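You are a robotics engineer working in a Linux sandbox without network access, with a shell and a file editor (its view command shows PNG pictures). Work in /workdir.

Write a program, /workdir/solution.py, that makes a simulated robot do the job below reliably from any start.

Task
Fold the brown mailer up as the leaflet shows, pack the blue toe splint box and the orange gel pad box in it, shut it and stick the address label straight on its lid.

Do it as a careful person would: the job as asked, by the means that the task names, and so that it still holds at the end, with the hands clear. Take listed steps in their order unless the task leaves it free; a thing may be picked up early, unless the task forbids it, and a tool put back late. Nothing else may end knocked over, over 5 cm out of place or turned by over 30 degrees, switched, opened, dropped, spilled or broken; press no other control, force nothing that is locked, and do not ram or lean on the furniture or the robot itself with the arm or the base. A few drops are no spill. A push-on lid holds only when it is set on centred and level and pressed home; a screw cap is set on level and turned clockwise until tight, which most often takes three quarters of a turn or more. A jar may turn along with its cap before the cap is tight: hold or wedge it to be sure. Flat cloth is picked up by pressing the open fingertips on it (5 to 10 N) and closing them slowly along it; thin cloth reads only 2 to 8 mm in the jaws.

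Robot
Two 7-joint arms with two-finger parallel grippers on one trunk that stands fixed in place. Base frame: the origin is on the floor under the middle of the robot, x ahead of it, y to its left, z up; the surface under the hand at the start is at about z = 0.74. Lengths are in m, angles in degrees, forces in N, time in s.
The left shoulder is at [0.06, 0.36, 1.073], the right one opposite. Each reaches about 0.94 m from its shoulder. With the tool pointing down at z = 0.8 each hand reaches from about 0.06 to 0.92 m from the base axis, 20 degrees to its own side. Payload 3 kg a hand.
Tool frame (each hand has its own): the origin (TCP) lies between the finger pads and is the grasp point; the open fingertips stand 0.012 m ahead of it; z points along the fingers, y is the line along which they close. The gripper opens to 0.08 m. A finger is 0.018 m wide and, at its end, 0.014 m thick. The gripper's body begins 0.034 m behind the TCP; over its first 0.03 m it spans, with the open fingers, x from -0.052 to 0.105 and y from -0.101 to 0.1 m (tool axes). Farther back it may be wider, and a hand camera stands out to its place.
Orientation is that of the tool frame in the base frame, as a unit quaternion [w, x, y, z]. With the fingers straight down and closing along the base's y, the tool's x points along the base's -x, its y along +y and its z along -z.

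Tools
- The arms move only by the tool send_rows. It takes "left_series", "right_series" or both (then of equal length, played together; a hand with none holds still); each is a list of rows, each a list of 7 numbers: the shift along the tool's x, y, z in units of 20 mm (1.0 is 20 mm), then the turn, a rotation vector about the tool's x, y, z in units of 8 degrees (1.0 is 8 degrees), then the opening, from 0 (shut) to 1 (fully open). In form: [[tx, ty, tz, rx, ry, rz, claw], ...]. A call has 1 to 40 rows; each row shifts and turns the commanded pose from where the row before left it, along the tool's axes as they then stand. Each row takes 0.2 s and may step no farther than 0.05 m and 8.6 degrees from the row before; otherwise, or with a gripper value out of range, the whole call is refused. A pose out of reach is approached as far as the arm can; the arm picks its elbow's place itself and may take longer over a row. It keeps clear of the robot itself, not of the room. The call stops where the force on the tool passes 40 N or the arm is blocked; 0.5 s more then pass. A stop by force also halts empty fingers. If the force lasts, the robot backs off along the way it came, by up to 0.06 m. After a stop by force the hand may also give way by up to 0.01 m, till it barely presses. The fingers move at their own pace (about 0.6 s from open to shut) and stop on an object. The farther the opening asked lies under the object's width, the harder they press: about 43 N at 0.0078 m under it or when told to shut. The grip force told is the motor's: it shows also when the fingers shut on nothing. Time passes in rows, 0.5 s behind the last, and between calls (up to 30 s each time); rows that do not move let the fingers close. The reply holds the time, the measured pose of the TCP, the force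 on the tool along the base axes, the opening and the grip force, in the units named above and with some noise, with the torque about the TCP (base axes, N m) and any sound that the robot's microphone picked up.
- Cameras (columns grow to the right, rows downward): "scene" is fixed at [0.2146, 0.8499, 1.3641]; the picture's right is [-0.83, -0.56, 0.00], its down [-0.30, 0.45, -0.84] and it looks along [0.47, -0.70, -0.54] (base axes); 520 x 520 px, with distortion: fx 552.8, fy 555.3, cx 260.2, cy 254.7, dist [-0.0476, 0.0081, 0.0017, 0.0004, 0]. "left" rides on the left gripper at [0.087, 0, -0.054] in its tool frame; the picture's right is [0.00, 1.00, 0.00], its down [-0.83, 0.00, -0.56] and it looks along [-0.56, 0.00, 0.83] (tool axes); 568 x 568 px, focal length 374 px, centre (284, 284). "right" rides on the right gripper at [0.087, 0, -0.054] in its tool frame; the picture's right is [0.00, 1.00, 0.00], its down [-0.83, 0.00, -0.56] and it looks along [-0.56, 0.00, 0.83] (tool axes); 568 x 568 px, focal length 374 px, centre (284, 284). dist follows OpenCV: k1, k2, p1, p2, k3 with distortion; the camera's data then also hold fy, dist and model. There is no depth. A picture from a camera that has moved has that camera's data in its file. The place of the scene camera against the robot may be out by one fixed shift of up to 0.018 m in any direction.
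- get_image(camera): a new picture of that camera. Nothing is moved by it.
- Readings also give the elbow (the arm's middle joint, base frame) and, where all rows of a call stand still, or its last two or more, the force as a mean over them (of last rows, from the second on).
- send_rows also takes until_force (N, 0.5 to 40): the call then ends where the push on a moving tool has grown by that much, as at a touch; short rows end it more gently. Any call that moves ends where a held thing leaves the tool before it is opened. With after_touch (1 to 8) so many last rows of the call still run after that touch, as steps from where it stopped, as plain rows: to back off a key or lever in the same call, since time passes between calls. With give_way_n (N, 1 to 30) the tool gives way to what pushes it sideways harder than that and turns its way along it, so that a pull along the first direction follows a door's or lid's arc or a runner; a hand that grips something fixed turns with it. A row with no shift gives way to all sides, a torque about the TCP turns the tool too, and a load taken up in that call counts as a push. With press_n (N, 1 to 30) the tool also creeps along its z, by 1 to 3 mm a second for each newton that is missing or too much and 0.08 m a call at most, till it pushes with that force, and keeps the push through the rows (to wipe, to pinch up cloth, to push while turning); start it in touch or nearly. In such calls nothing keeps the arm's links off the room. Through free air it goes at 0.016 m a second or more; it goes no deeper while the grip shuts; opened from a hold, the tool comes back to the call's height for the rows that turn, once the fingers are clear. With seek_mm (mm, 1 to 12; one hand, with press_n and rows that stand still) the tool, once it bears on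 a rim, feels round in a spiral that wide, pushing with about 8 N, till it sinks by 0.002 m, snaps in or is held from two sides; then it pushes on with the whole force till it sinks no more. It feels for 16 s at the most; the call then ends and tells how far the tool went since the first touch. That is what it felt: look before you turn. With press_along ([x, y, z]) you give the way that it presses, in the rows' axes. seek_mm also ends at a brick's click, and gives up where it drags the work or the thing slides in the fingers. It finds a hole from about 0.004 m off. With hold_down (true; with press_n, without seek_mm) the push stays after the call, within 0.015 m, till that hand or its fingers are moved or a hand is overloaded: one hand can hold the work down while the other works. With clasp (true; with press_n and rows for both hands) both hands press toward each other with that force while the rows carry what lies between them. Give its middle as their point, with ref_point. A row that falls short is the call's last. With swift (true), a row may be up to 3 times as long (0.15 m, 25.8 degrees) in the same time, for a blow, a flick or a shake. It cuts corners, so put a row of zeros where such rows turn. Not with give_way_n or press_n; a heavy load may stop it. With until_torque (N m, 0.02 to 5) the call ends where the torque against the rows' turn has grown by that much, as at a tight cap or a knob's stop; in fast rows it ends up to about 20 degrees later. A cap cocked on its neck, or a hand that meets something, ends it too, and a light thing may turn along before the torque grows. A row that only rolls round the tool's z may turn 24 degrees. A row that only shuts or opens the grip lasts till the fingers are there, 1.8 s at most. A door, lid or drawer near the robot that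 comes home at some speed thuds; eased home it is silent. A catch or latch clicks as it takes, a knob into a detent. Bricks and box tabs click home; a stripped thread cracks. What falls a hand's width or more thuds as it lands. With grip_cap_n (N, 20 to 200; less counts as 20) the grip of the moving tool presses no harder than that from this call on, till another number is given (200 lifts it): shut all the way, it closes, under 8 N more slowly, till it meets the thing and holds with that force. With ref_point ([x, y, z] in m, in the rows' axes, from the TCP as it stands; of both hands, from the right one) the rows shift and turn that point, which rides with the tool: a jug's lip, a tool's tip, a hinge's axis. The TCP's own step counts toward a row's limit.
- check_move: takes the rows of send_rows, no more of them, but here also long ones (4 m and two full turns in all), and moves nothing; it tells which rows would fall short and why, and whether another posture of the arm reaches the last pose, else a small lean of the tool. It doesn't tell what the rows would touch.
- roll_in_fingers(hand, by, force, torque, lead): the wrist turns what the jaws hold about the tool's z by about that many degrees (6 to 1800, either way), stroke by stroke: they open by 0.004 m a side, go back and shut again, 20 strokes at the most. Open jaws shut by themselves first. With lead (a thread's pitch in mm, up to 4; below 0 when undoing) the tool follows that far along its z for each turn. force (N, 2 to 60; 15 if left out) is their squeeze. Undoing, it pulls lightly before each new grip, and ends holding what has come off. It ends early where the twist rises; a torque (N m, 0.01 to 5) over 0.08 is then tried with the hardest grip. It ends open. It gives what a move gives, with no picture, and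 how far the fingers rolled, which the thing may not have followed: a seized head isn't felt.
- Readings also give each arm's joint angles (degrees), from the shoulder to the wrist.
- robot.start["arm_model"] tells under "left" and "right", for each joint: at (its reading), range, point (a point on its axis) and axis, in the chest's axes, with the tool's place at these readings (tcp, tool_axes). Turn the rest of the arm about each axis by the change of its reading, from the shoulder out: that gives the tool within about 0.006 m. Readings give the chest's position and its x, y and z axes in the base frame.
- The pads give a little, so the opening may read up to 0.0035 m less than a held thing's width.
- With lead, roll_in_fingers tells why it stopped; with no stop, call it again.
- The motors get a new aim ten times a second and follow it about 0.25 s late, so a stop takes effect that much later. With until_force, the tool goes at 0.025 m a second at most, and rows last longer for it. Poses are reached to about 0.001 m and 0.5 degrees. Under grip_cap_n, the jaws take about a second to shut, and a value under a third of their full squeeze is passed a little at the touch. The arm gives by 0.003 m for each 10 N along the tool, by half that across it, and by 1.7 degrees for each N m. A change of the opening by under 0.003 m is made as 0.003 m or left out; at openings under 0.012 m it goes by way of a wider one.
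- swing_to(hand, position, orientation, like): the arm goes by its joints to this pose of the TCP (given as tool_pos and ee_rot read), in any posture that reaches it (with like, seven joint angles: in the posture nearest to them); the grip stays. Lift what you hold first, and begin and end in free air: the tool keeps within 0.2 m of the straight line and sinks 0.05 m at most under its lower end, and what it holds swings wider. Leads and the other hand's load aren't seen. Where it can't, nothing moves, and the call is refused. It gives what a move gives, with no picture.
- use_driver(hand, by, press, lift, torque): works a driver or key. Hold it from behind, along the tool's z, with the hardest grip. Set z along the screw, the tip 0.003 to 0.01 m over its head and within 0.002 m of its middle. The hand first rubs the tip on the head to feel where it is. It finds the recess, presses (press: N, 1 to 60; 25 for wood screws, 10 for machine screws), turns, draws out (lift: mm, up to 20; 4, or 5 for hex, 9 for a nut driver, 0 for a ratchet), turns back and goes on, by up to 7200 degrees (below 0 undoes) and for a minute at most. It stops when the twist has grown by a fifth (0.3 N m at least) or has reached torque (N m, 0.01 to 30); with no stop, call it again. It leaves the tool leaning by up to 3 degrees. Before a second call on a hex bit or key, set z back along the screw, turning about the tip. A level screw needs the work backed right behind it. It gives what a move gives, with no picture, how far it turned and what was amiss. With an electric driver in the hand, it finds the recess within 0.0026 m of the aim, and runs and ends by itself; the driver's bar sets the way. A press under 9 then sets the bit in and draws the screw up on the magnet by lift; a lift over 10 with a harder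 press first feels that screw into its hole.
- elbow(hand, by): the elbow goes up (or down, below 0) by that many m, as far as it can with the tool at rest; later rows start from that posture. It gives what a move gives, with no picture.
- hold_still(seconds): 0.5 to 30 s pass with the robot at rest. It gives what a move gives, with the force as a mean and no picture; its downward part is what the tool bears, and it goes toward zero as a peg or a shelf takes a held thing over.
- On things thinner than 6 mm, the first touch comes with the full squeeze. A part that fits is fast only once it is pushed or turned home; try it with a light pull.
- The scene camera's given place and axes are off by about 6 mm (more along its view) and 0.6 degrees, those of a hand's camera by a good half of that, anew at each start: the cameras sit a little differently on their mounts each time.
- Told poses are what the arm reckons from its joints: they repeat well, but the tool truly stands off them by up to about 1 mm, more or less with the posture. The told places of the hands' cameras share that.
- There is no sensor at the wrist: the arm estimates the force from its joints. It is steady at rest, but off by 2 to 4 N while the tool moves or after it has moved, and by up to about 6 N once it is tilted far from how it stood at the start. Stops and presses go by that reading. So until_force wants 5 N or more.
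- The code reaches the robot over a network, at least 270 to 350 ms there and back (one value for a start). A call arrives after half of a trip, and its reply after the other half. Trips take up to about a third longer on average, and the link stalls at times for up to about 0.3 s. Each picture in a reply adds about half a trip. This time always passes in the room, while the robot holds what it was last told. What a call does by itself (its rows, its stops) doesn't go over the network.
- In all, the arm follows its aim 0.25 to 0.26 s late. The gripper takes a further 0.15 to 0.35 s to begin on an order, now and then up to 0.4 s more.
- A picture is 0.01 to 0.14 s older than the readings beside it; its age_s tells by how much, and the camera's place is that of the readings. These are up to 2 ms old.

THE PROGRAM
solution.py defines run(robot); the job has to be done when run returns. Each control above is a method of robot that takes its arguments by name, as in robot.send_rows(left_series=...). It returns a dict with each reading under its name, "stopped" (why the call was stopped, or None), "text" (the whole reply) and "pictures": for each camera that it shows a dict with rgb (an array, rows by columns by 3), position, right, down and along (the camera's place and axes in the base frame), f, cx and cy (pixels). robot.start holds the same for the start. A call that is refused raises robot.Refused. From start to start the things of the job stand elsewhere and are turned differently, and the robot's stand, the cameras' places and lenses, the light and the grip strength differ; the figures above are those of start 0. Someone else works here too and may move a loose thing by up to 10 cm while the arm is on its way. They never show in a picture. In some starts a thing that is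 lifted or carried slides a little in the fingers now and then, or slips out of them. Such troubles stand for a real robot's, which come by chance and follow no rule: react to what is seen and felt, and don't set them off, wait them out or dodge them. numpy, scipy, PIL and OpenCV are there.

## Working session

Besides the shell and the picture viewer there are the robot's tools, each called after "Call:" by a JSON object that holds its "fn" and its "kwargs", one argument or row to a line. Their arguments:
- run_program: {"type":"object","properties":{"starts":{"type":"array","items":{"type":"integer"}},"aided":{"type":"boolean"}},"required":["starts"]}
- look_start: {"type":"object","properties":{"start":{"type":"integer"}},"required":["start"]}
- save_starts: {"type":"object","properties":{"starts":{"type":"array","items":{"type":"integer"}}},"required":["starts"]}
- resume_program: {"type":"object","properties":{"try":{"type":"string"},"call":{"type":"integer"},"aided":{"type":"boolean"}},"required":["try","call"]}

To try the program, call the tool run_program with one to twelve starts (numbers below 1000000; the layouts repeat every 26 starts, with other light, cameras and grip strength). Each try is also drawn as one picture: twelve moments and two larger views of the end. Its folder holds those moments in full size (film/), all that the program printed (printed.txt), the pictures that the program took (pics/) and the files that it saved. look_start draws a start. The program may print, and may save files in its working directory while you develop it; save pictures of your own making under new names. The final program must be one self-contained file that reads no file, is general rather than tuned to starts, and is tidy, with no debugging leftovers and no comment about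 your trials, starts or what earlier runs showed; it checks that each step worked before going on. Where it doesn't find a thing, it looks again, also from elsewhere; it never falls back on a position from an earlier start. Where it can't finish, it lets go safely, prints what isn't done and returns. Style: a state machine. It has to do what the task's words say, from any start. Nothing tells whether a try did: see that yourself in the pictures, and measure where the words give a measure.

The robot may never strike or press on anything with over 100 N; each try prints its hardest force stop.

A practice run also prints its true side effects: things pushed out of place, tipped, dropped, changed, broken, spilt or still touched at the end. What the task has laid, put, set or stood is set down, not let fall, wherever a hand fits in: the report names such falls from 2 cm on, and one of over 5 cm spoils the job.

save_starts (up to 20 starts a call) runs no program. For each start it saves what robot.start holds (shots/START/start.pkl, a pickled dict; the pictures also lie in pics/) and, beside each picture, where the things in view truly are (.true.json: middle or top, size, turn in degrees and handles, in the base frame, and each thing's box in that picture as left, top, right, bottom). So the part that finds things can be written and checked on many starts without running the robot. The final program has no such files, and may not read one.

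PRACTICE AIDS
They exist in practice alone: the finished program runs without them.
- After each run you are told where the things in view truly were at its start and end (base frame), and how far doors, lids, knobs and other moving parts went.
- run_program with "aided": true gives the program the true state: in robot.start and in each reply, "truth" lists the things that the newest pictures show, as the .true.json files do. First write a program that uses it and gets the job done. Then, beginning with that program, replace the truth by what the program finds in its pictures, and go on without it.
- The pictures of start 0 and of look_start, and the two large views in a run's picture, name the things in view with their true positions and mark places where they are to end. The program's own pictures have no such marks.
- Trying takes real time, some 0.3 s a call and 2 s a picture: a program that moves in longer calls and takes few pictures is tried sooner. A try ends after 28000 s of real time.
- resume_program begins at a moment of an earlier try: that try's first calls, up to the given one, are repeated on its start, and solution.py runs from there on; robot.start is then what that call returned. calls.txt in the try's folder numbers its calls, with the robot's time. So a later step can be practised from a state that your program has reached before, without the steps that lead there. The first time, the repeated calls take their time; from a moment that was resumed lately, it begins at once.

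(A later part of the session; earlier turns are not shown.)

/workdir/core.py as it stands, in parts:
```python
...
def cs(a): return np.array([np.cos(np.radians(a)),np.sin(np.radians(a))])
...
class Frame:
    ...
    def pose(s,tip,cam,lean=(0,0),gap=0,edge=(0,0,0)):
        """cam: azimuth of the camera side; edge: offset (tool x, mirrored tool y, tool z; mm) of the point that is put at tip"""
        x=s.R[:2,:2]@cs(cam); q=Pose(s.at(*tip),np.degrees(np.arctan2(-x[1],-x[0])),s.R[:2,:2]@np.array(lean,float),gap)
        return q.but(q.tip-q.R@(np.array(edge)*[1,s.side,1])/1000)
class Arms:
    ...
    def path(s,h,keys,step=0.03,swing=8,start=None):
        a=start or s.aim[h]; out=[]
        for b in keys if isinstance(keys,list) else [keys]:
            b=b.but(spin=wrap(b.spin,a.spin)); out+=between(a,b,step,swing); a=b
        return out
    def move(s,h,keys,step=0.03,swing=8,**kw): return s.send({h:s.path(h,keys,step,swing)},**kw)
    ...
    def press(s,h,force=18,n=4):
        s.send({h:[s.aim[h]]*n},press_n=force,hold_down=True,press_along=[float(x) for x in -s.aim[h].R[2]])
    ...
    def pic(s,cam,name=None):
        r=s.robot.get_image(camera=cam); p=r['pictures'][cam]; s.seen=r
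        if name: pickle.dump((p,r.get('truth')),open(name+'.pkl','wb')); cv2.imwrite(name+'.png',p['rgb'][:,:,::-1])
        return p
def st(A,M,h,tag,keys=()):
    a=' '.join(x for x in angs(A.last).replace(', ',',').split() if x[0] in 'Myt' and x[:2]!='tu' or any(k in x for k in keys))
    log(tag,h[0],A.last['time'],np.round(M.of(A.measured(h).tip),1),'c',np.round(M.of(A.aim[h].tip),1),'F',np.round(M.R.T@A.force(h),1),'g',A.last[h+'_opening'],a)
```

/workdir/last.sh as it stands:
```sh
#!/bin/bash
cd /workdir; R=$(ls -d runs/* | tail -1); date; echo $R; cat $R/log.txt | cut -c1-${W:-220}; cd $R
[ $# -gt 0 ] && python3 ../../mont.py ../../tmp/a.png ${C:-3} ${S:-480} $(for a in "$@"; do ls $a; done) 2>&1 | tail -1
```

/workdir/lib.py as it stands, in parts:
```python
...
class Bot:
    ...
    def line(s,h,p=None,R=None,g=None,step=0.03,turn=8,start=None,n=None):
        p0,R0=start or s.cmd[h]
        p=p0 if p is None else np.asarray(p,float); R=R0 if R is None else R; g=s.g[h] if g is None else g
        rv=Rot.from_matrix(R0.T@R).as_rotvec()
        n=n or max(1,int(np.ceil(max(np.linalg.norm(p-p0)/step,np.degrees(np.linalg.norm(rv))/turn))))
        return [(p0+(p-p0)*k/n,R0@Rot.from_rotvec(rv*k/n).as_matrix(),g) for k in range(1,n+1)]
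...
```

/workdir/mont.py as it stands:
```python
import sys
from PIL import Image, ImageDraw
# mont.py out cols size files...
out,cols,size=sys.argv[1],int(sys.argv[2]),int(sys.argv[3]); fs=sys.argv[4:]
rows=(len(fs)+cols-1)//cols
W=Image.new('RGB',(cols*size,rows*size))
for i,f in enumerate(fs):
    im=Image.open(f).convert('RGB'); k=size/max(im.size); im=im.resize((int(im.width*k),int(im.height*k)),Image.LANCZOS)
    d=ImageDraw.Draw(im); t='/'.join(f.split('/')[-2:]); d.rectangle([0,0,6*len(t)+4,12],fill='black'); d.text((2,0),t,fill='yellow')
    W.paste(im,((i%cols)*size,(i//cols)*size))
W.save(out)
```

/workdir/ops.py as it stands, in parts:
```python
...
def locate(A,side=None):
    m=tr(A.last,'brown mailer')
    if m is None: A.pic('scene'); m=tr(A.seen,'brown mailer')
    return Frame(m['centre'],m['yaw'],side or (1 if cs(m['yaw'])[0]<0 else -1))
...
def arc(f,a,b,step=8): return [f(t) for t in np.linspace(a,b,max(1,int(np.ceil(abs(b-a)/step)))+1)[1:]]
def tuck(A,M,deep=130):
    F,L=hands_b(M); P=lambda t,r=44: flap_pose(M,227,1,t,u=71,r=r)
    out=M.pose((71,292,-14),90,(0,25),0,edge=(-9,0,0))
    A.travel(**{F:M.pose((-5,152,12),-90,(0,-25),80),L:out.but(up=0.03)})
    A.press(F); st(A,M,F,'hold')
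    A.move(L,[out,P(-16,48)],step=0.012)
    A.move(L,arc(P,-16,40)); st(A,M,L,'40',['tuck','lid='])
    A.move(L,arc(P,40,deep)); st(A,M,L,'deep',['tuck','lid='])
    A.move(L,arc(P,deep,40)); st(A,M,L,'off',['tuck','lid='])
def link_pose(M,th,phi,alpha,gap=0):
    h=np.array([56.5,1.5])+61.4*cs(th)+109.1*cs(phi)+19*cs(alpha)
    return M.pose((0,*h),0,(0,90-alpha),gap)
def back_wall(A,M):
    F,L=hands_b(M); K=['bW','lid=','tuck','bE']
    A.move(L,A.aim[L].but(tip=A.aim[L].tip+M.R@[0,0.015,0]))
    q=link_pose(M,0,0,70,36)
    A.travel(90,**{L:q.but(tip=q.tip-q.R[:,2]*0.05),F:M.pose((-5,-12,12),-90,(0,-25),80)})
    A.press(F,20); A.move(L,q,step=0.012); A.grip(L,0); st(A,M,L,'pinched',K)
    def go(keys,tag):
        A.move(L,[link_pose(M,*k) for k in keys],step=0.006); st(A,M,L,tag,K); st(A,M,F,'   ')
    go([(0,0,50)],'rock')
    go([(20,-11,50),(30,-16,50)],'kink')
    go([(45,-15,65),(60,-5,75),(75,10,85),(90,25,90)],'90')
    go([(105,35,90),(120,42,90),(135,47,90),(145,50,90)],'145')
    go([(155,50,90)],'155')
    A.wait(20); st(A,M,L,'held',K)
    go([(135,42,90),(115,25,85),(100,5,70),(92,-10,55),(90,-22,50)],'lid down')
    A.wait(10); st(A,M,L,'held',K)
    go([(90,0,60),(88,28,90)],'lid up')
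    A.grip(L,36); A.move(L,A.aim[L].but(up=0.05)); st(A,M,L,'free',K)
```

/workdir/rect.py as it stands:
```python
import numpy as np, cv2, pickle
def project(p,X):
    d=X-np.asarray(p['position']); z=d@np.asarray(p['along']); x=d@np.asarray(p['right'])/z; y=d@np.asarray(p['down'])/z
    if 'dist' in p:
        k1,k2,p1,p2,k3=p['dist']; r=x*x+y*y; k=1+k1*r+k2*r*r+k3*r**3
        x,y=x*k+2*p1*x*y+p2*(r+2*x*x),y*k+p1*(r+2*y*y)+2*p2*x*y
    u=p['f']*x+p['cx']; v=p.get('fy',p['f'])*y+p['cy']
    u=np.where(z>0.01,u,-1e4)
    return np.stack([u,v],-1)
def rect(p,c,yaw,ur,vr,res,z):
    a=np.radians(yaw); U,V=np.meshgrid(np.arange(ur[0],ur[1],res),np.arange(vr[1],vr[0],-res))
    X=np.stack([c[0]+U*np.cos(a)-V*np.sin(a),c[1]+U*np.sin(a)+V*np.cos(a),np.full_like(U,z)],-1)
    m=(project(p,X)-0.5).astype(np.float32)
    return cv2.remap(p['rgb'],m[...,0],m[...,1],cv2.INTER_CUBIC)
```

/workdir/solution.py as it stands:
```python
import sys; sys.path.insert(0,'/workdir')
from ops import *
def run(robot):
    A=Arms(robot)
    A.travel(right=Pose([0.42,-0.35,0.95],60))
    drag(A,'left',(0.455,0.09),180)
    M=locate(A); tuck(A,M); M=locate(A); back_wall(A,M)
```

View /workdir/tmp/a.png

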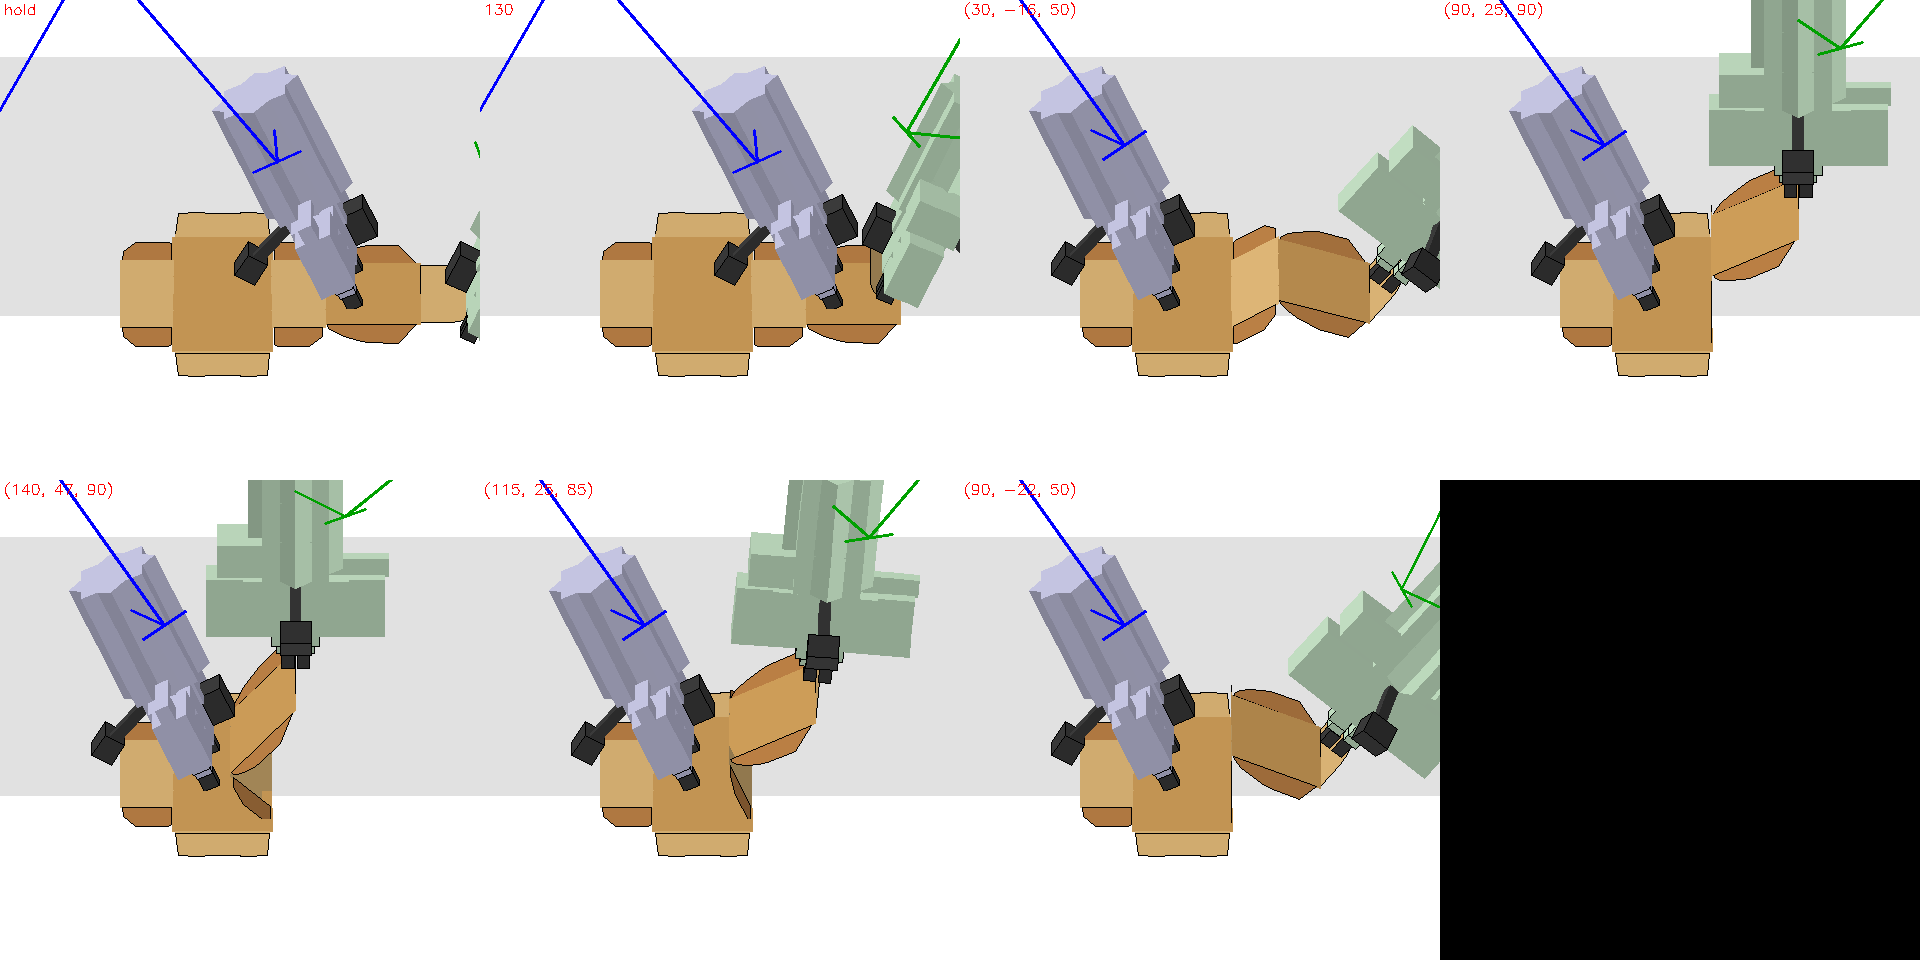

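```bash
cd /workdir && python3 - <<'E'
s=open('ops.py').read()
s=s.replace("def tuck(A,M,deep=130)","def tuck(A,M,deep=155)").replace("(-5,152,12)","(-12,150,12)").replace("(-5,-12,12)","(-12,-15,12)")
s=s.replace("go([(0,0,50)],'rock')","go([(0,0,66)],'rock')").replace("go([(20,-11,50),(30,-16,50)],'kink')","go([(20,-11,66),(30,-16,66)],'kink')")
s=s.replace("(45,-15,65),(60,-5,75),(75,10,85),(90,25,90)","(45,-15,66),(60,-5,70),(75,10,70),(90,25,70)")
s=s.replace("(105,35,90),(120,42,90),(135,47,90),(145,50,90)","(105,33,70),(120,40,68),(135,44,65),(145,46,65)").replace("(155,50,90)","(155,46,65)")
s=s.replace("(135,42,90),(115,25,85),(100,5,70),(92,-10,55),(90,-22,50)","(135,40,65),(115,25,65),(100,5,60),(92,-10,55),(90,-22,55)").replace("(88,28,90)","(88,28,80)")
s=s.replace("link_pose(M,0,0,70,36)","link_pose(M,0,0,75,36)")
open('ops.py','w').write(s)
s=open('solution.py').read().replace('0.455','0.447'); open('solution.py','w').write(s)
import pickle,cv2,numpy as np
from rect import *
S=pickle.load(open('shots/8/start.pkl','rb'))
ims=[rect(S['pictures'][c],(0.6,0.0),0,(-0.35,0.35),(-0.35,0.35),0.002,0.74) for c in ('scene','left','right')]
im=np.hstack(ims)
for k in range(3):
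    for x,col in ((0.40,(255,0,0)),(0.45,(0,255,0))): cv2.line(im,(int((x-0.25)/0.002)+350*k,0),(int((x-0.25)/0.002)+350*k,30),col)
cv2.imwrite('tmp/a.png',im[:,:,::-1])
E
```

```text
(no output)
```

View /workdir/tmp/a.png

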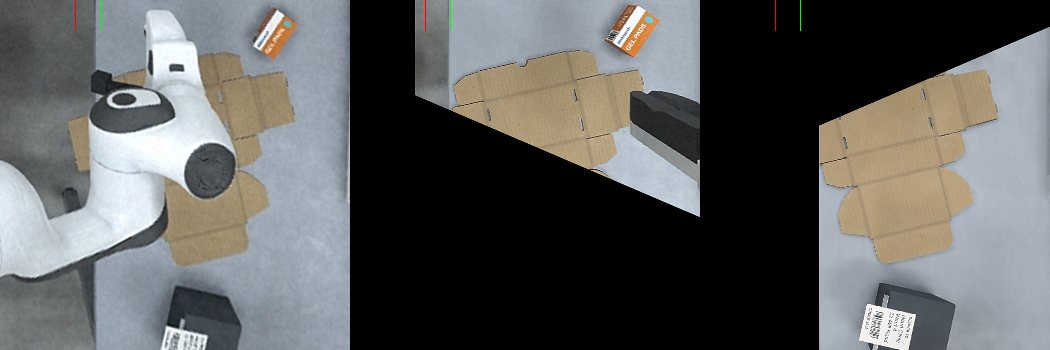

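```bash
cd /workdir && sed -i 's/(0.447,0.09)/(0.497,0.11)/' solution.py && cat solution.py
```

```text
import sys; sys.path.insert(0,'/workdir')
from ops import *
def run(robot):
    A=Arms(robot)
    A.travel(right=Pose([0.42,-0.35,0.95],60))
    drag(A,'left',(0.497,0.11),180)
    M=locate(A); tuck(A,M); M=locate(A); back_wall(A,M)
```

Call:
{"fn": "run_program", "kwargs": {
  "starts": [8],
  "aided": true
}}

```text
start 8: the program crashed; ended at 46 s after 21 calls; force stops 1, the hardest at 52 N; side effects: parcel is still touched; parcel flap is still touched; picture: runs/020_start8/film.png
truly, at the start (base frame, m): brown mailer middle [0.62, 0.112, 0.741], turned -167.0 degrees; blue toe splint box middle [0.563, 0.429, 0.749], turned 107.0 degrees; brown mailer inside top [0.621, 0.108, 0.743], turned -167.0 degrees; orange gel pad box middle [0.801, 0.289, 0.748], turned 56.0 degrees; address label middle [0.601, -0.273, 0.815], turned -103.0 degrees; label feeder middle [0.643, -0.282, 0.777], turned -103.0 degrees; brown mailer right lid wing middle [0.556, -0.08, 0.741], turned to 0.0 degrees (shut 90.0, open 0.0); brown mailer tuck flap middle [0.676, -0.136, 0.741], turned to -0.0 degrees (shut 90.0, open 0.0); brown mailer right front ear middle [0.489, 0.17, 0.741], turned to -0.0 degrees (shut 90.0, open 0.0); brown mailer front wall middle [0.601, 0.197, 0.741], turned to 0.0 degrees (shut 90.0, open 0.0); brown mailer lid middle [0.658, -0.056, 0.741], turned to -0.0 degrees (shut 90.0, open 0.0); brown mailer right back ear middle [0.527, 0.003, 0.741], turned to 0.0 degrees (shut 90.0, open 0.0); brown mailer back wall middle [0.639, 0.027, 0.741], turned to -0.0 degrees (shut 90.0, open 0.0); brown mailer left lid wing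 middle [0.76, -0.034, 0.741], turned to 0.0 degrees (shut 90.0, open 0.0); brown mailer left front ear middle [0.713, 0.221, 0.741], turned to -0.0 degrees (shut 90.0, open 0.0); brown mailer right outer wall middle [0.499, 0.085, 0.741], turned to -0.0 degrees (shut 90.0, open 0.0)
truly, at the end (base frame, m): brown mailer middle [0.5, 0.123, 0.742], turned -180.0 degrees; blue toe splint box middle [0.563, 0.429, 0.749], turned 107.0 degrees; brown mailer inside top [0.5, 0.119, 0.743], turned -180.0 degrees; orange gel pad box middle [0.801, 0.289, 0.748], turned 56.0 degrees; address label middle [0.601, -0.273, 0.815], turned -103.0 degrees; brown mailer tuck flap middle [0.5, -0.114, 0.775], turned to 63.9 degrees (shut 90.0, open 0.0); brown mailer lid middle [0.5, -0.049, 0.747], turned to 1.6 degrees (shut 90.0, open 0.0); brown mailer front wall middle [0.5, 0.21, 0.742], turned to 0.2 degrees (shut 90.0, open 0.0); brown mailer back wall middle [0.5, 0.036, 0.742], turned to 1.8 degrees (shut 90.0, open 0.0); brown mailer left outer wall middle [0.624, 0.123, 0.742], turned to 0.1 degrees (shut 90.0, open 0.0); brown mailer right lid wing middle [0.395, -0.05, 0.747], turned to 0.0 degrees (shut 90.0, open 0.0); brown mailer left front ear middle [0.614, 0.209, 0.742], turned to 0.1 degrees (shut 90.0, open 0.0); brown mailer left lid wing middle [0.604, -0.05, 0.747], turned to 0.1 degrees (shut 90.0, open 0.0); brown mailer right outer wall middle [0.376, 0.123, 0.741], turned to -0.5 degrees (shut 90.0, open 0.0); brown mailer left back ear middle [0.615, 0.037, 0.742], turned to 0.1 degrees (shut 90.0, open 0.0); brown mailer right front ear middle [0.385, 0.209, 0.742], turned to 0.0 degrees (shut 90.0, open 0.0)
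truly, parts that move: brown mailer right lid wing turns from 90 (shut) to 0 (open) degrees: 0 at the start, 0 to 0 on the way, 0 at the end; brown mailer tuck flap turns from 90 (shut) to 0 (open) degrees: -0 at the start, -0 to 153.1 on the way, 63.9 at the end; brown mailer right front ear turns from 90 (shut) to 0 (open) degrees: -0 at the start, -0 to -0 on the way, 0 at the end; brown mailer front wall turns from 90 (shut) to 0 (open) degrees: 0 at the start, 0 to 0.2 on the way, 0.2 at the end; brown mailer lid turns from 90 (shut) to 0 (open) degrees: -0 at the start, -0 to 4.2 on the way, 1.6 at the end; brown mailer right back ear turns from 90 (shut) to 0 (open) degrees: 0 at the start, 0 to 0 on the way, 0 at the end; brown mailer back wall turns from 90 (shut) to 0 (open) degrees: -0 at the start, -0 to 1.8 on the way, 1.8 at the end; brown mailer left lid wing turns from 90 (shut) to 0 (open) degrees: 0 at the start, 0 to 0.1 on the way, 0.1 at the end
Traceback (most recent call last):
  File "solution.py", line 7, in run
    M=locate(A); tuck(A,M); M=locate(A); back_wall(A,M)
                                         ~~~~~~~~~^^^^^
  File "/workdir/ops.py", line 44, in back_wall
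    go([(45,-15,66),(60,-5,70),(75,10,70),(90,25,70)],'90')
    ~~^^^^^^^^^^^^^^^^^^^^^^^^^^^^^^^^^^^^^^^^^^^^^^^^^^^^^
  File "/workdir/ops.py", line 41, in go
    A.move(L,[link_pose(M,*k) for k in keys],step=0.006); st(A,M,L,tag,K); st(A,M,F,'   ')
    ~~~~~~^^^^^^^^^^^^^^^^^^^^^^^^^^^^^^^^^^^^^^^^^^^^^^
  File "/workdir/core.py", line 76, in move
    def move(s,h,keys,step=0.03,swing=8,**kw): return s.send({h:s.path(h,keys,step,swing)},**kw)
                                                      ~~~~~~^^^^^^^^^^^^^^^^^^^^^^^^^^^^^^^^^^^^
  File "/workdir/core.py", line 68, in send
    if 'limit' in s.last['stopped'] or not('until_force' in kw): raise Halt(s.last['stopped'])
                                                                 ^^^^^^^^^^^^^^^^^^^^^^^^^^^^^
core.Halt: stopped in row 4 (left hand): the force on the tool passed its limit at 52 N (the readings are from after the stop); the commanded pose is now the measured one
```

```bash
cd /workdir && ./last.sh
```

```text
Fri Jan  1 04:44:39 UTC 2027
runs/020_start8
drag [-123.   -2.    0.] -13.0
drag [-11.   2.   0.] -8.0
drag [3. 1. 0.] -3.0
drag [ 0. -2.  0.] -1.0
hold l 19.8 [-10.  146.9   6.4] c [-10.  146.9   6.4] F [ 0.9 -5.5 16.5] g 0.0799 M[0.496,0.112,0.742] y-179 t0
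40 r 23.9 [ 72.1 270.8  24.1] c [ 71.  269.8  24.8] F [ 0.4  4.2 -1.2] g 0.0 M[0.496,0.112,0.742] y-180 t0 lid=4.2 tuck=33
deep r 27.8 [ 71.3 196.   18.7] c [ 71.  195.9  17.7] F [-0.8  4.5  2. ] g 0.0 M[0.496,0.112,0.742] y-180 t0 lid=0 tuck=153.1
off r 31.6 [ 71.8 269.   24.8] c [ 71.  269.8  24.8] F [0.1 0.1 1.5] g 0.0 M[0.496,0.112,0.742] y-180 t0 lid=0 tuck=79.3
pinched r 41.7 [  1.  231.5  20.1] c [ -0.  231.9  19.9] F [1.  2.8 0.2] g 0.0029 M[0.497,0.112,0.741] y-180 t0 bW=0 LbE=0.1 lid=-0 tuck=75.5
rock r 42.9 [  0.5 234.3  19.4] c [ -0.  234.7  18.9] F [ 1.2  1.8 -0.4] g 0.0029 M[0.497,0.112,0.741] y-179 t0 bW=0.1 LbE=0.1 lid=0 tuck=66.4
    l 42.9 [-12.2 -15.1   6.7] c [-12.1 -15.1   6.7] F [ 2.5 -3.7 19.2] g 0.0799 M[0.497,0.112,0.741] y-179 t0
kink r 44.3 [ -0.3 229.3  19.4] c [  0.  222.3  19.5] F [ 2.5 18.8  1. ] g 0.0029 M[0.498,0.116,0.741] y-180 t0 bW=0 lid=-0 tuck=69
    l 44.3 [-13.4 -18.5   6.4] c [-12.1 -15.1   6.7] F [  0.9 -10.7  19.7] g 0.0799 M[0.498,0.116,0.741] y-180 t0
STOP stopped in row 4 (left hand): the force on the tool passed its limit at 52 N (the readings
```

```bash
cd /workdir && cat runs/020_start8/calls.txt | tr '\n' ';'; python3 - <<'E'
s=open('ops.py').read()
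s=s.replace("(-12,-15,12)","(-12,0,12)")
a=s.index("    go([(0,0,66)],'rock')"); b=s.index("    go([(105,33,70)")
s=s[:a]+'''    def taut(keys,tag):
        A.move(L,[M.pose((0,*(np.array([56.5,1.5])+r*cs(e)+19*cs(al))),0,(0,90-al),0) for e,r,al in keys],step=0.012); st(A,M,L,tag,K); st(A,M,F,'   ')
    taut([(7,172,68),(15,173,60),(25,173,56),(35,173,55),(48,173,62),(60,173,72)],'up')
    taut([(48,173,62),(35,173,55),(20,172,55)],'down')
    go([(30,13,55),(42,7,55)],'kink')
    go([(60,5,60),(75,12,66),(90,25,70)],'90')
'''+s[b:]
open('ops.py','w').write(s)
E
cat > solution.py <<'E'
import sys; sys.path.insert(0,'/workdir')
from ops import *
def run(robot):
    A=Arms(robot)
    M=locate(A); back_wall(A,M)
E
```

```text
1 2.4 s send_rows;2 5.9 s send_rows;3 7.6 s send_rows;4 10.8 s send_rows;5 12.3 s send_rows;6 13.3 s send_rows;7 14.4 s send_rows;8 18.1 s send_rows;9 19.8 s send_rows;10 21.7 s send_rows;11 23.9 s send_rows;12 27.8 s send_rows;13 31.6 s send_rows;14 32.9 s send_rows;15 36.7 s send_rows;16 38.4 s send_rows;17 40.2 s send_rows;18 41.7 s send_rows;19 42.9 s send_rows;20 44.3 s send_rows;21 45.9 s send_rows;
```

Call:
{"fn": "resume_program", "kwargs": {
  "try": "020_start8",
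  "call": 13,
  "aided": true
}}

```text
start 8: the program crashed; ended at 84 s after 13 calls; force stops 1, the hardest at 48 N; side effects: parcel is still touched; parcel flap is still touched; picture: runs/021_start8/film.png
truly, at the start (base frame, m): brown mailer middle [0.62, 0.112, 0.741], turned -167.0 degrees; blue toe splint box middle [0.563, 0.429, 0.749], turned 107.0 degrees; brown mailer inside top [0.621, 0.108, 0.743], turned -167.0 degrees; orange gel pad box middle [0.801, 0.289, 0.748], turned 56.0 degrees; address label middle [0.601, -0.273, 0.815], turned -103.0 degrees; label feeder middle [0.643, -0.282, 0.777], turned -103.0 degrees; brown mailer right lid wing middle [0.556, -0.08, 0.741], turned to 0.0 degrees (shut 90.0, open 0.0); brown mailer tuck flap middle [0.676, -0.136, 0.741], turned to -0.0 degrees (shut 90.0, open 0.0); brown mailer right front ear middle [0.489, 0.17, 0.741], turned to -0.0 degrees (shut 90.0, open 0.0); brown mailer front wall middle [0.601, 0.197, 0.741], turned to 0.0 degrees (shut 90.0, open 0.0); brown mailer lid middle [0.658, -0.056, 0.741], turned to -0.0 degrees (shut 90.0, open 0.0); brown mailer right back ear middle [0.527, 0.003, 0.741], turned to 0.0 degrees (shut 90.0, open 0.0); brown mailer back wall middle [0.639, 0.027, 0.741], turned to -0.0 degrees (shut 90.0, open 0.0); brown mailer left lid wing middle [0.76, -0.034, 0.741], turned to 0.0 degrees (shut 90.0, open 0.0); brown mailer left front ear middle [0.713, 0.221, 0.741], turned to -0.0 degrees (shut 90.0, open 0.0); brown mailer right outer wall middle [0.499, 0.085, 0.741], turned to -0.0 degrees (shut 90.0, open 0.0)
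truly, at the end (base frame, m): brown mailer middle [0.499, 0.116, 0.741], turned -180.0 degrees; blue toe splint box middle [0.563, 0.429, 0.749], turned 107.0 degrees; brown mailer inside top [0.499, 0.112, 0.743], turned -180.0 degrees; orange gel pad box middle [0.801, 0.289, 0.748], turned 56.0 degrees; address label middle [0.601, -0.273, 0.815], turned -103.0 degrees; brown mailer tuck flap middle [0.5, -0.045, 0.873], turned to -11.9 degrees (shut 90.0, open 0.0); brown mailer lid middle [0.5, -0.017, 0.796], turned to 72.1 degrees (shut 90.0, open 0.0); brown mailer front wall middle [0.499, 0.203, 0.742], turned to 1.0 degrees (shut 90.0, open 0.0); brown mailer back wall middle [0.5, 0.029, 0.742], turned to 1.8 degrees (shut 90.0, open 0.0); brown mailer left outer wall middle [0.623, 0.116, 0.742], turned to 0.1 degrees (shut 90.0, open 0.0); brown mailer right lid wing middle [0.395, -0.017, 0.797], turned to 0.0 degrees (shut 90.0, open 0.0); brown mailer left front ear middle [0.614, 0.202, 0.742], turned to 0.0 degrees (shut 90.0, open 0.0); brown mailer right outer wall middle [0.375, 0.116, 0.741], turned to -0.5 degrees (shut 90.0, open 0.0); brown mailer left lid wing middle [0.604, -0.017, 0.797], turned to 0.1 degrees (shut 90.0, open 0.0); brown mailer left back ear middle [0.614, 0.031, 0.743], turned to 0.6 degrees (shut 90.0, open 0.0); brown mailer left wall top middle [0.657, 0.117, 0.742], turned to -0.0 degrees (shut 90.0, open 0.0)
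truly, parts that move: brown mailer right lid wing turns from 90 (shut) to 0 (open) degrees: 0 at the start, 0 to 0 on the way, 0 at the end; brown mailer tuck flap turns from 90 (shut) to 0 (open) degrees: -0 at the start, -44.8 to 153.1 on the way, -11.9 at the end; brown mailer right front ear turns from 90 (shut) to 0 (open) degrees: -0 at the start, -0 to -0 on the way, 0 at the end; brown mailer front wall turns from 90 (shut) to 0 (open) degrees: 0 at the start, 0 to 1 on the way, 1 at the end; brown mailer lid turns from 90 (shut) to 0 (open) degrees: -0 at the start, -0 to 106.1 on the way, 72.1 at the end; brown mailer right back ear turns from 90 (shut) to 0 (open) degrees: 0 at the start, 0 to 0 on the way, 0 at the end; brown mailer back wall turns from 90 (shut) to 0 (open) degrees: -0 at the start, -0 to 54.3 on the way, 1.8 at the end; brown mailer left lid wing turns from 90 (shut) to 0 (open) degrees: 0 at the start, 0 to 0.1 on the way, 0.1 at the end
Traceback (most recent call last):
  File "solution.py", line 5, in run
    M=locate(A); back_wall(A,M)
                 ~~~~~~~~~^^^^^
  File "/workdir/ops.py", line 51, in back_wall
    go([(135,40,65),(115,25,65),(100,5,60),(92,-10,55),(90,-22,55)],'lid down')
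    ~~^^^^^^^^^^^^^^^^^^^^^^^^^^^^^^^^^^^^^^^^^^^^^^^^^^^^^^^^^^^^^^^^^^^^^^^^^
  File "/workdir/ops.py", line 41, in go
    A.move(L,[link_pose(M,*k) for k in keys],step=0.006); st(A,M,L,tag,K); st(A,M,F,'   ')
    ~~~~~~^^^^^^^^^^^^^^^^^^^^^^^^^^^^^^^^^^^^^^^^^^^^^^
  File "/workdir/core.py", line 76, in move
    def move(s,h,keys,step=0.03,swing=8,**kw): return s.send({h:s.path(h,keys,step,swing)},**kw)
                                                      ~~~~~~^^^^^^^^^^^^^^^^^^^^^^^^^^^^^^^^^^^^
  File "/workdir/core.py", line 68, in send
    if 'limit' in s.last['stopped'] or not('until_force' in kw): raise Halt(s.last['stopped'])
                                                                 ^^^^^^^^^^^^^^^^^^^^^^^^^^^^^
core.Halt: stopped in row 15 (right hand): the force on the tool passed its limit at 48 N (the readings are from after the stop); the commanded pose is now the measured one
```

```bash
cd /workdir && ./last.sh
```

```text
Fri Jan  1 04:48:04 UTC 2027
runs/021_start8
pinched r 41.7 [  0.4 231.8  19.6] c [ -0.  231.9  19.9] F [1.5 1.4 0.2] g 0.0029 M[0.497,0.112,0.741] y-180 t0 bW=0 LbE=0.1 lid=-0 tuck=75.2
up r 46.1 [  1.  149.1 168.2] c [  0.  148.9 169.4] F [-0.  -0.4 -6.9] g 0.0029 M[0.497,0.11,0.742] y-180 t1 bW=54.3 LbE=0.1 lid=7.2 RbE=0 tuck=10.1
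    l 46.1 [-11.7   1.3   7.1] c [-11.4  -0.1   6.3] F [ 0.9  2.9 20.2] g 0.0799 M[0.497,0.11,0.742] y-180 t1
down r 49.4 [ -0.6 228.6  77.3] c [ -0.  229.   75.9] F [-1.2 -2.5 -0.5] g 0.0029 M[0.497,0.11,0.741] y-179 t0 bW=20.6 LbE=0.1 lid=0.2 tuck=34
    l 49.4 [-12.    1.2   6.5] c [-11.4  -0.1   6.3] F [ 1.7  2.1 21.2] g 0.0799 M[0.497,0.11,0.741] y-179 t0
kink r 50.6 [ -0.7 227.3  74.3] c [  0.  221.3  71.4] F [ 1.3 11.9  4.8] g 0.0029 M[0.498,0.112,0.741] y-179 t0 bW=19.4 LbE=0.1 lid=0.2 tuck=36.8
    l 50.6 [-12.5  -0.6   6.5] c [-11.4  -0.1   6.3] F [ 0.3 -3.5 21.3] g 0.0799 M[0.498,0.112,0.741] y-179 t0
90 r 54.6 [ -1.  163.8 130.6] c [  0.  161.9 126.9] F [0.4 5.9 4.6] g 0.0029 M[0.499,0.117,0.741] y-180 t0 bW=11.6 LbE=0.1 lid=52.7 tuck=6.5
    l 54.6 [-13.2  -5.2   6.3] c [-11.4  -0.1   6.3] F [  0.3 -13.9  20.2] g 0.0799 M[0.499,0.117,0.741] y-180 t0
145 r 58.3 [  0.   90.1 135.7] c [  0.   90.  132.4] F [0.1 2.  4.3] g 0.0029 M[0.499,0.116,0.741] y-180 t0 bW=11 LbE=0.1 lid=94.6 tuck=-40.6
    l 58.3 [-13.3  -4.2   6.3] c [-11.4  -0.1   6.3] F [ -0. -11.  20.] g 0.0799 M[0.499,0.116,0.741] y-180 t0
155 r 59.5 [ -0.1  85.  126.5] c [  0.   84.7 123.1] F [-0.1  1.4  5.2] g 0.0029 M[0.499,0.116,0.741] y-180 t0 bW=3.8 LbE=0.1 lid=105.3 tuck=-44.1
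    l 59.5 [-13.2  -4.    6.3] c [-11.4  -0.1   6.3] F [ -0.  -10.3  20. ] g 0.0799 M[0.499,0.116,0.741] y-180 t0
held r 80.4 [ -0.1  85.2 126. ] c [  0.   84.7 123.1] F [-0.8  1.1  4.3] g 0.0029 M[0.499,0.114,0.741] y-180 t0 bW=3.8 LbE=0.1 lid=106.1 tuck=-44.8
STOP stopped in row 15 (right hand): the force on the tool passed its limit at 48 N (the readin
```

```bash
cd /workdir && python3 - <<'E'
s=open('ops.py').read()
a=s.index("    taut([(7,172,68)"); b=s.index("    go([(105,33,70)")
s=s[:a]+'''    taut([(7,171,75),(15,171,80),(25,171,85),(35,171,90),(48,171,95),(60,171,100),(72,171,105)],'up')
    taut([(60,171,100),(48,171,90),(35,171,80),(20,171,70)],'down')
    taut([(10,171,66)],'down')
    taut([(1,170,66)],'down')
    go([(20,-10.5,66)],'kink')
    if tr(A.last,'brown mailer lid')['now']>-5: return
    go([(30,-15.5,66)],'kink')
    if tr(A.last,'brown mailer lid')['now']>-15: return
    go([(45,-15,66),(60,-5,70),(75,12,70),(90,25,70)],'90')
'''+s[b:]
open('ops.py','w').write(s)
E
```

```text
(no output)
```

Call:
{"fn": "resume_program", "kwargs": {
  "try": "020_start8",
  "call": 13,
  "aided": true
}}

```text
start 8: the program ran to its end; ended at 55 s after 10 calls; force stops 0; side effects: parcel is still touched; parcel flap is still touched; picture: runs/022_start8/film.png
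truly, at the start (base frame, m): brown mailer middle [0.62, 0.112, 0.741], turned -167.0 degrees; blue toe splint box middle [0.563, 0.429, 0.749], turned 107.0 degrees; brown mailer inside top [0.621, 0.108, 0.743], turned -167.0 degrees; orange gel pad box middle [0.801, 0.289, 0.748], turned 56.0 degrees; address label middle [0.601, -0.273, 0.815], turned -103.0 degrees; label feeder middle [0.643, -0.282, 0.777], turned -103.0 degrees; brown mailer right lid wing middle [0.556, -0.08, 0.741], turned to 0.0 degrees (shut 90.0, open 0.0); brown mailer tuck flap middle [0.676, -0.136, 0.741], turned to -0.0 degrees (shut 90.0, open 0.0); brown mailer right front ear middle [0.489, 0.17, 0.741], turned to -0.0 degrees (shut 90.0, open 0.0); brown mailer front wall middle [0.601, 0.197, 0.741], turned to 0.0 degrees (shut 90.0, open 0.0); brown mailer lid middle [0.658, -0.056, 0.741], turned to -0.0 degrees (shut 90.0, open 0.0); brown mailer right back ear middle [0.527, 0.003, 0.741], turned to 0.0 degrees (shut 90.0, open 0.0); brown mailer back wall middle [0.639, 0.027, 0.741], turned to -0.0 degrees (shut 90.0, open 0.0); brown mailer left lid wing middle [0.76, -0.034, 0.741], turned to 0.0 degrees (shut 90.0, open 0.0); brown mailer left front ear middle [0.713, 0.221, 0.741], turned to -0.0 degrees (shut 90.0, open 0.0); brown mailer right outer wall middle [0.499, 0.085, 0.741], turned to -0.0 degrees (shut 90.0, open 0.0)
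truly, at the end (base frame, m): brown mailer middle [0.498, 0.113, 0.741], turned -179.0 degrees; blue toe splint box middle [0.563, 0.429, 0.749], turned 107.0 degrees; orange gel pad box middle [0.801, 0.289, 0.748], turned 56.0 degrees; address label middle [0.601, -0.273, 0.815], turned -103.0 degrees; brown mailer tuck flap middle [0.5, -0.124, 0.767], turned to 69.1 degrees (shut 90.0, open 0.0); brown mailer lid middle [0.499, -0.06, 0.744], turned to -4.6 degrees (shut 90.0, open 0.0); brown mailer front wall middle [0.497, 0.2, 0.742], turned to 0.0 degrees (shut 90.0, open 0.0); brown mailer back wall middle [0.498, 0.026, 0.743], turned to 3.2 degrees (shut 90.0, open 0.0); brown mailer left outer wall middle [0.622, 0.114, 0.742], turned to 0.0 degrees (shut 90.0, open 0.0); brown mailer right lid wing middle [0.395, -0.061, 0.744], turned to 0.0 degrees (shut 90.0, open 0.0); brown mailer left lid wing middle [0.604, -0.059, 0.744], turned to 0.1 degrees (shut 90.0, open 0.0); brown mailer left front ear middle [0.612, 0.2, 0.742], turned to 0.0 degrees (shut 90.0, open 0.0); brown mailer left back ear middle [0.613, 0.028, 0.743], turned to 0.1 degrees (shut 90.0, open 0.0); brown mailer left wall top middle [0.655, 0.114, 0.742], turned to -0.0 degrees (shut 90.0, open 0.0); brown mailer left inner wall middle [0.689, 0.115, 0.742], turned to 0.0 degrees (shut 90.0, open 0.0); brown mailer right inner wall middle [0.306, 0.111, 0.741], turned to -0.0 degrees (shut 90.0, open 0.0)
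truly, parts that move: brown mailer right lid wing turns from 90 (shut) to 0 (open) degrees: 0 at the start, 0 to 0 on the way, 0 at the end; brown mailer tuck flap turns from 90 (shut) to 0 (open) degrees: -0 at the start, -0 to 79.3 on the way, 69.1 at the end; brown mailer right front ear turns from 90 (shut) to 0 (open) degrees: -0 at the start, -0 to -0 on the way, 0 at the end; brown mailer front wall turns from 90 (shut) to 0 (open) degrees: 0 at the start, 0 to 0 on the way, 0 at the end; brown mailer lid turns from 90 (shut) to 0 (open) degrees: -0 at the start, -4.6 to 7.7 on the way, -4.6 at the end; brown mailer right back ear turns from 90 (shut) to 0 (open) degrees: 0 at the start, 0 to 0 on the way, 0 at the end; brown mailer back wall turns from 90 (shut) to 0 (open) degrees: -0 at the start, -0 to 67.2 on the way, 3.2 at the end; brown mailer left lid wing turns from 90 (shut) to 0 (open) degrees: 0 at the start, 0 to 0.1 on the way, 0.1 at the end
```

```bash
cd /workdir && ./last.sh
```

```text
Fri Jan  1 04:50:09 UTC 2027
runs/022_start8
pinched r 41.7 [  0.4 231.8  19.6] c [ -0.  231.9  19.9] F [1.5 1.4 0.2] g 0.0029 M[0.497,0.112,0.741] y-180 t0 bW=0 LbE=0.1 lid=-0 tuck=75.2
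up r 47.1 [  1.5 104.1 181.9] c [  0.  104.4 182.5] F [ 2.2  0.9 -3.8] g 0.0029 M[0.497,0.111,0.741] y-179 t0 bW=67.2 LbE=0.1 lid=7.7 RbE=0 tuck=30.5
    l 47.1 [-11.7   0.8   6.5] c [-11.4  -0.1   6.3] F [ 1.4  0.6 18.5] g 0.0799 M[0.497,0.111,0.741] y-179 t0
down r 51.2 [ -0.  223.   78.4] c [  0.  223.7  77.8] F [ 0.2 -0.1  1.1] g 0.0029 M[0.497,0.111,0.741] y-180 t0 bW=21.2 LbE=0.1 lid=-1.4 tuck=50.7
    l 51.2 [-11.9   0.3   6.5] c [-11.4  -0.1   6.3] F [ 0.7 -1.  18.5] g 0.0799 M[0.497,0.111,0.741] y-180 t0
down r 52.6 [ -0.3 231.7  49.4] c [ -0.  232.6  48.6] F [1.9 2.6 1.9] g 0.0029 M[0.497,0.111,0.741] y-180 t0 bW=12.2 LbE=0.1 lid=-2.9 tuck=57
    l 52.6 [-12.    0.1   6.6] c [-11.4  -0.1   6.3] F [ 0.2 -0.4 18.5] g 0.0799 M[0.497,0.111,0.741] y-180 t0
down r 54.1 [ -0.2 234.8  22.5] c [ -0.  234.2  21.8] F [3.2 3.9 1.6] g 0.0029 M[0.497,0.111,0.741] y-179 t0 bW=3.5 LbE=0.1 lid=-3.6 tuck=66.5
    l 54.1 [-12.    0.    6.6] c [-11.4  -0.1   6.3] F [ 0.6 -0.7 21.1] g 0.0799 M[0.497,0.111,0.741] y-179 t0
kink r 55.1 [ -0.4 232.9  20. ] c [ -0.  229.2  20. ] F [ 1.1 10.9  1.3] g 0.0029 M[0.498,0.113,0.741] y-179 t0 bW=3.2 LbE=0.1 lid=-4.6 tuck=69.1
    l 55.1 [-12.1  -1.1   6.5] c [-11.4  -0.1   6.3] F [ 0.4 -2.9 19.4] g 0.0799 M[0.498,0.113,0.741] y-179 t0
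```

```bash
cd /workdir && python3 - <<'E'
s=open('ops.py').read()
a=s.index("    go([(20,-10.5,66)],'kink')"); b=s.index("    go([(45,-15,66),(60,-5,70)")
s=s[:a]+'''    for r in (166,162,158,154,150,146):
        taut([(0.3,r,64)],'push')
        if tr(A.last,'brown mailer lid')['now']<-25: break
    else: return
'''+s[b:]
s=s.replace("A.press(F,20)","A.press(F,23)")
open('ops.py','w').write(s)
E
```

```text
(no output)
```

Call:
{"fn": "resume_program", "kwargs": {
  "try": "020_start8",
  "call": 13,
  "aided": true
}}

```text
start 8: the program crashed; ended at 60 s after 14 calls; force stops 1, the hardest at 40 N; side effects: parcel is still touched; parcel flap is still touched; picture: runs/023_start8/film.png
truly, at the start (base frame, m): brown mailer middle [0.62, 0.112, 0.741], turned -167.0 degrees; blue toe splint box middle [0.563, 0.429, 0.749], turned 107.0 degrees; brown mailer inside top [0.621, 0.108, 0.743], turned -167.0 degrees; orange gel pad box middle [0.801, 0.289, 0.748], turned 56.0 degrees; address label middle [0.601, -0.273, 0.815], turned -103.0 degrees; label feeder middle [0.643, -0.282, 0.777], turned -103.0 degrees; brown mailer right lid wing middle [0.556, -0.08, 0.741], turned to 0.0 degrees (shut 90.0, open 0.0); brown mailer tuck flap middle [0.676, -0.136, 0.741], turned to -0.0 degrees (shut 90.0, open 0.0); brown mailer right front ear middle [0.489, 0.17, 0.741], turned to -0.0 degrees (shut 90.0, open 0.0); brown mailer front wall middle [0.601, 0.197, 0.741], turned to 0.0 degrees (shut 90.0, open 0.0); brown mailer lid middle [0.658, -0.056, 0.741], turned to -0.0 degrees (shut 90.0, open 0.0); brown mailer right back ear middle [0.527, 0.003, 0.741], turned to 0.0 degrees (shut 90.0, open 0.0); brown mailer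 back wall middle [0.639, 0.027, 0.741], turned to -0.0 degrees (shut 90.0, open 0.0); brown mailer left lid wing middle [0.76, -0.034, 0.741], turned to 0.0 degrees (shut 90.0, open 0.0); brown mailer left front ear middle [0.713, 0.221, 0.741], turned to -0.0 degrees (shut 90.0, open 0.0); brown mailer right outer wall middle [0.499, 0.085, 0.741], turned to -0.0 degrees (shut 90.0, open 0.0)
truly, at the end (base frame, m): brown mailer middle [0.502, 0.12, 0.742], turned 180.0 degrees; blue toe splint box middle [0.563, 0.429, 0.749], turned 107.0 degrees; orange gel pad box middle [0.801, 0.289, 0.748], turned 56.0 degrees; address label middle [0.601, -0.273, 0.815], turned -103.0 degrees; brown mailer tuck flap middle [0.5, -0.118, 0.767], turned to 66.3 degrees (shut 90.0, open 0.0); brown mailer lid middle [0.501, -0.052, 0.744], turned to -3.7 degrees (shut 90.0, open 0.0); brown mailer front wall middle [0.502, 0.207, 0.742], turned to 0.1 degrees (shut 90.0, open 0.0); brown mailer back wall middle [0.501, 0.033, 0.743], turned to 2.8 degrees (shut 90.0, open 0.0); brown mailer left outer wall middle [0.626, 0.119, 0.742], turned to 0.0 degrees (shut 90.0, open 0.0); brown mailer right lid wing middle [0.396, -0.052, 0.744], turned to 0.0 degrees (shut 90.0, open 0.0); brown mailer left lid wing middle [0.605, -0.054, 0.744], turned to 0.1 degrees (shut 90.0, open 0.0); brown mailer left front ear middle [0.617, 0.205, 0.742], turned to 0.3 degrees (shut 90.0, open 0.0); brown mailer left back ear middle [0.616, 0.034, 0.743], turned to 0.1 degrees (shut 90.0, open 0.0); brown mailer left wall top middle [0.66, 0.119, 0.742], turned to -0.0 degrees (shut 90.0, open 0.0); brown mailer left inner wall middle [0.693, 0.119, 0.742], turned to -0.0 degrees (shut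 90.0, open 0.0); brown mailer right inner wall middle [0.311, 0.121, 0.74], turned to -0.0 degrees (shut 90.0, open 0.0)
truly, parts that move: brown mailer right lid wing turns from 90 (shut) to 0 (open) degrees: 0 at the start, 0 to 0 on the way, 0 at the end; brown mailer tuck flap turns from 90 (shut) to 0 (open) degrees: -0 at the start, -0 to 79.3 on the way, 66.3 at the end; brown mailer right front ear turns from 90 (shut) to 0 (open) degrees: -0 at the start, -0 to -0 on the way, 0 at the end; brown mailer front wall turns from 90 (shut) to 0 (open) degrees: 0 at the start, 0 to 0.1 on the way, 0.1 at the end; brown mailer lid turns from 90 (shut) to 0 (open) degrees: -0 at the start, -6.6 to 7.2 on the way, -3.7 at the end; brown mailer right back ear turns from 90 (shut) to 0 (open) degrees: 0 at the start, 0 to 0 on the way, 0 at the end; brown mailer back wall turns from 90 (shut) to 0 (open) degrees: -0 at the start, -0 to 67.2 on the way, 2.8 at the end; brown mailer left lid wing turns from 90 (shut) to 0 (open) degrees: 0 at the start, 0 to 0.1 on the way, 0.1 at the end
Traceback (most recent call last):
  File "solution.py", line 5, in run
    M=locate(A); back_wall(A,M)
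                 ~~~~~~~~~^^^^^
  File "/workdir/ops.py", line 49, in back_wall
    taut([(0.3,r,64)],'push')
    ~~~~^^^^^^^^^^^^^^^^^^^^^
  File "/workdir/ops.py", line 43, in taut
    A.move(L,[M.pose((0,*(np.array([56.5,1.5])+r*cs(e)+19*cs(al))),0,(0,90-al),0) for e,r,al in keys],step=0.012); st(A,M,L,tag,K); st(A,M,F,'   ')
    ~~~~~~^^^^^^^^^^^^^^^^^^^^^^^^^^^^^^^^^^^^^^^^^^^^^^^^^^^^^^^^^^^^^^^^^^^^^^^^^^^^^^^^^^^^^^^^^^^^^^^^^^^^^^^
  File "/workdir/core.py", line 76, in move
    def move(s,h,keys,step=0.03,swing=8,**kw): return s.send({h:s.path(h,keys,step,swing)},**kw)
                                                      ~~~~~~^^^^^^^^^^^^^^^^^^^^^^^^^^^^^^^^^^^^
  File "/workdir/core.py", line 68, in send
    if 'limit' in s.last['stopped'] or not('until_force' in kw): raise Halt(s.last['stopped'])
                                                                 ^^^^^^^^^^^^^^^^^^^^^^^^^^^^^
core.Halt: stopped in row 1 (left hand): the force on the tool passed its limit at 40 N (the readings are from after the stop); the commanded pose is now the measured one
```

```bash
cd /workdir && ./last.sh | tail -n +10
```

```text
down r 54.1 [  0.1 234.7  22.5] c [ -0.  234.2  21.8] F [1.1 5.3 1.8] g 0.0029 M[0.497,0.111,0.741] y-180 t0 bW=3.5 LbE=0.1 lid=-3.7 tuck=67
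    l 54.1 [-11.8   0.3   6.4] c [-11.4  -0.1   6.3] F [ 1.4 -1.7 24.1] g 0.0799 M[0.497,0.111,0.741] y-180 t0
push r 55.2 [ -0.5 234.4  20.3] c [ -0.  230.8  19.4] F [ 1.1 10.8  1.5] g 0.0029 M[0.497,0.112,0.741] y-179 t0 bW=3.4 LbE=0.1 lid=-4.6 tuck=66.9
    l 55.2 [-11.9  -0.4   6.3] c [-11.4  -0.1   6.3] F [ 0.8 -2.8 23.5] g 0.0799 M[0.497,0.112,0.741] y-179 t0
push r 56.2 [ -0.4 233.1  20. ] c [ -0.  226.8  19.4] F [ 1.9 13.5  0.8] g 0.0029 M[0.498,0.113,0.741] y-180 t0 bW=3.4 LbE=0.1 lid=-4.9 tuck=67.7
    l 56.2 [-12.2  -1.2   6.4] c [-11.4  -0.1   6.3] F [ 1.  -5.  24.1] g 0.0799 M[0.498,0.113,0.741] y-180 t0
push r 57.3 [ -0.9 230.7  19.4] c [  0.  222.8  19.4] F [ 2.5 16.8  0.2] g 0.0029 M[0.498,0.115,0.741] y-179 t0 bW=3.5 LbE=0.1 lid=-5.4 tuck=68.9
    l 57.3 [-12.6  -3.3   6.4] c [-11.4  -0.1   6.3] F [ 1.3 -9.1 21.6] g 0.0799 M[0.498,0.115,0.741] y-179 t0
push r 58.3 [ -1.1 228.4  19.6] c [  0.  218.8  19.4] F [ 0.5 21.2  0.4] g 0.0029 M[0.498,0.117,0.741] y-180 t0 bW=4.3 LbE=0.1 lid=-6.6 tuck=69.8
    l 58.3 [-13.1  -4.9   6.4] c [-11.4  -0.1   6.3] F [  1.1 -13.3  21.2] g 0.0799 M[0.498,0.117,0.741] y-180 t0
STOP stopped in row 1 (left hand): the force on the tool passed its limit at 40 N (the readings
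```

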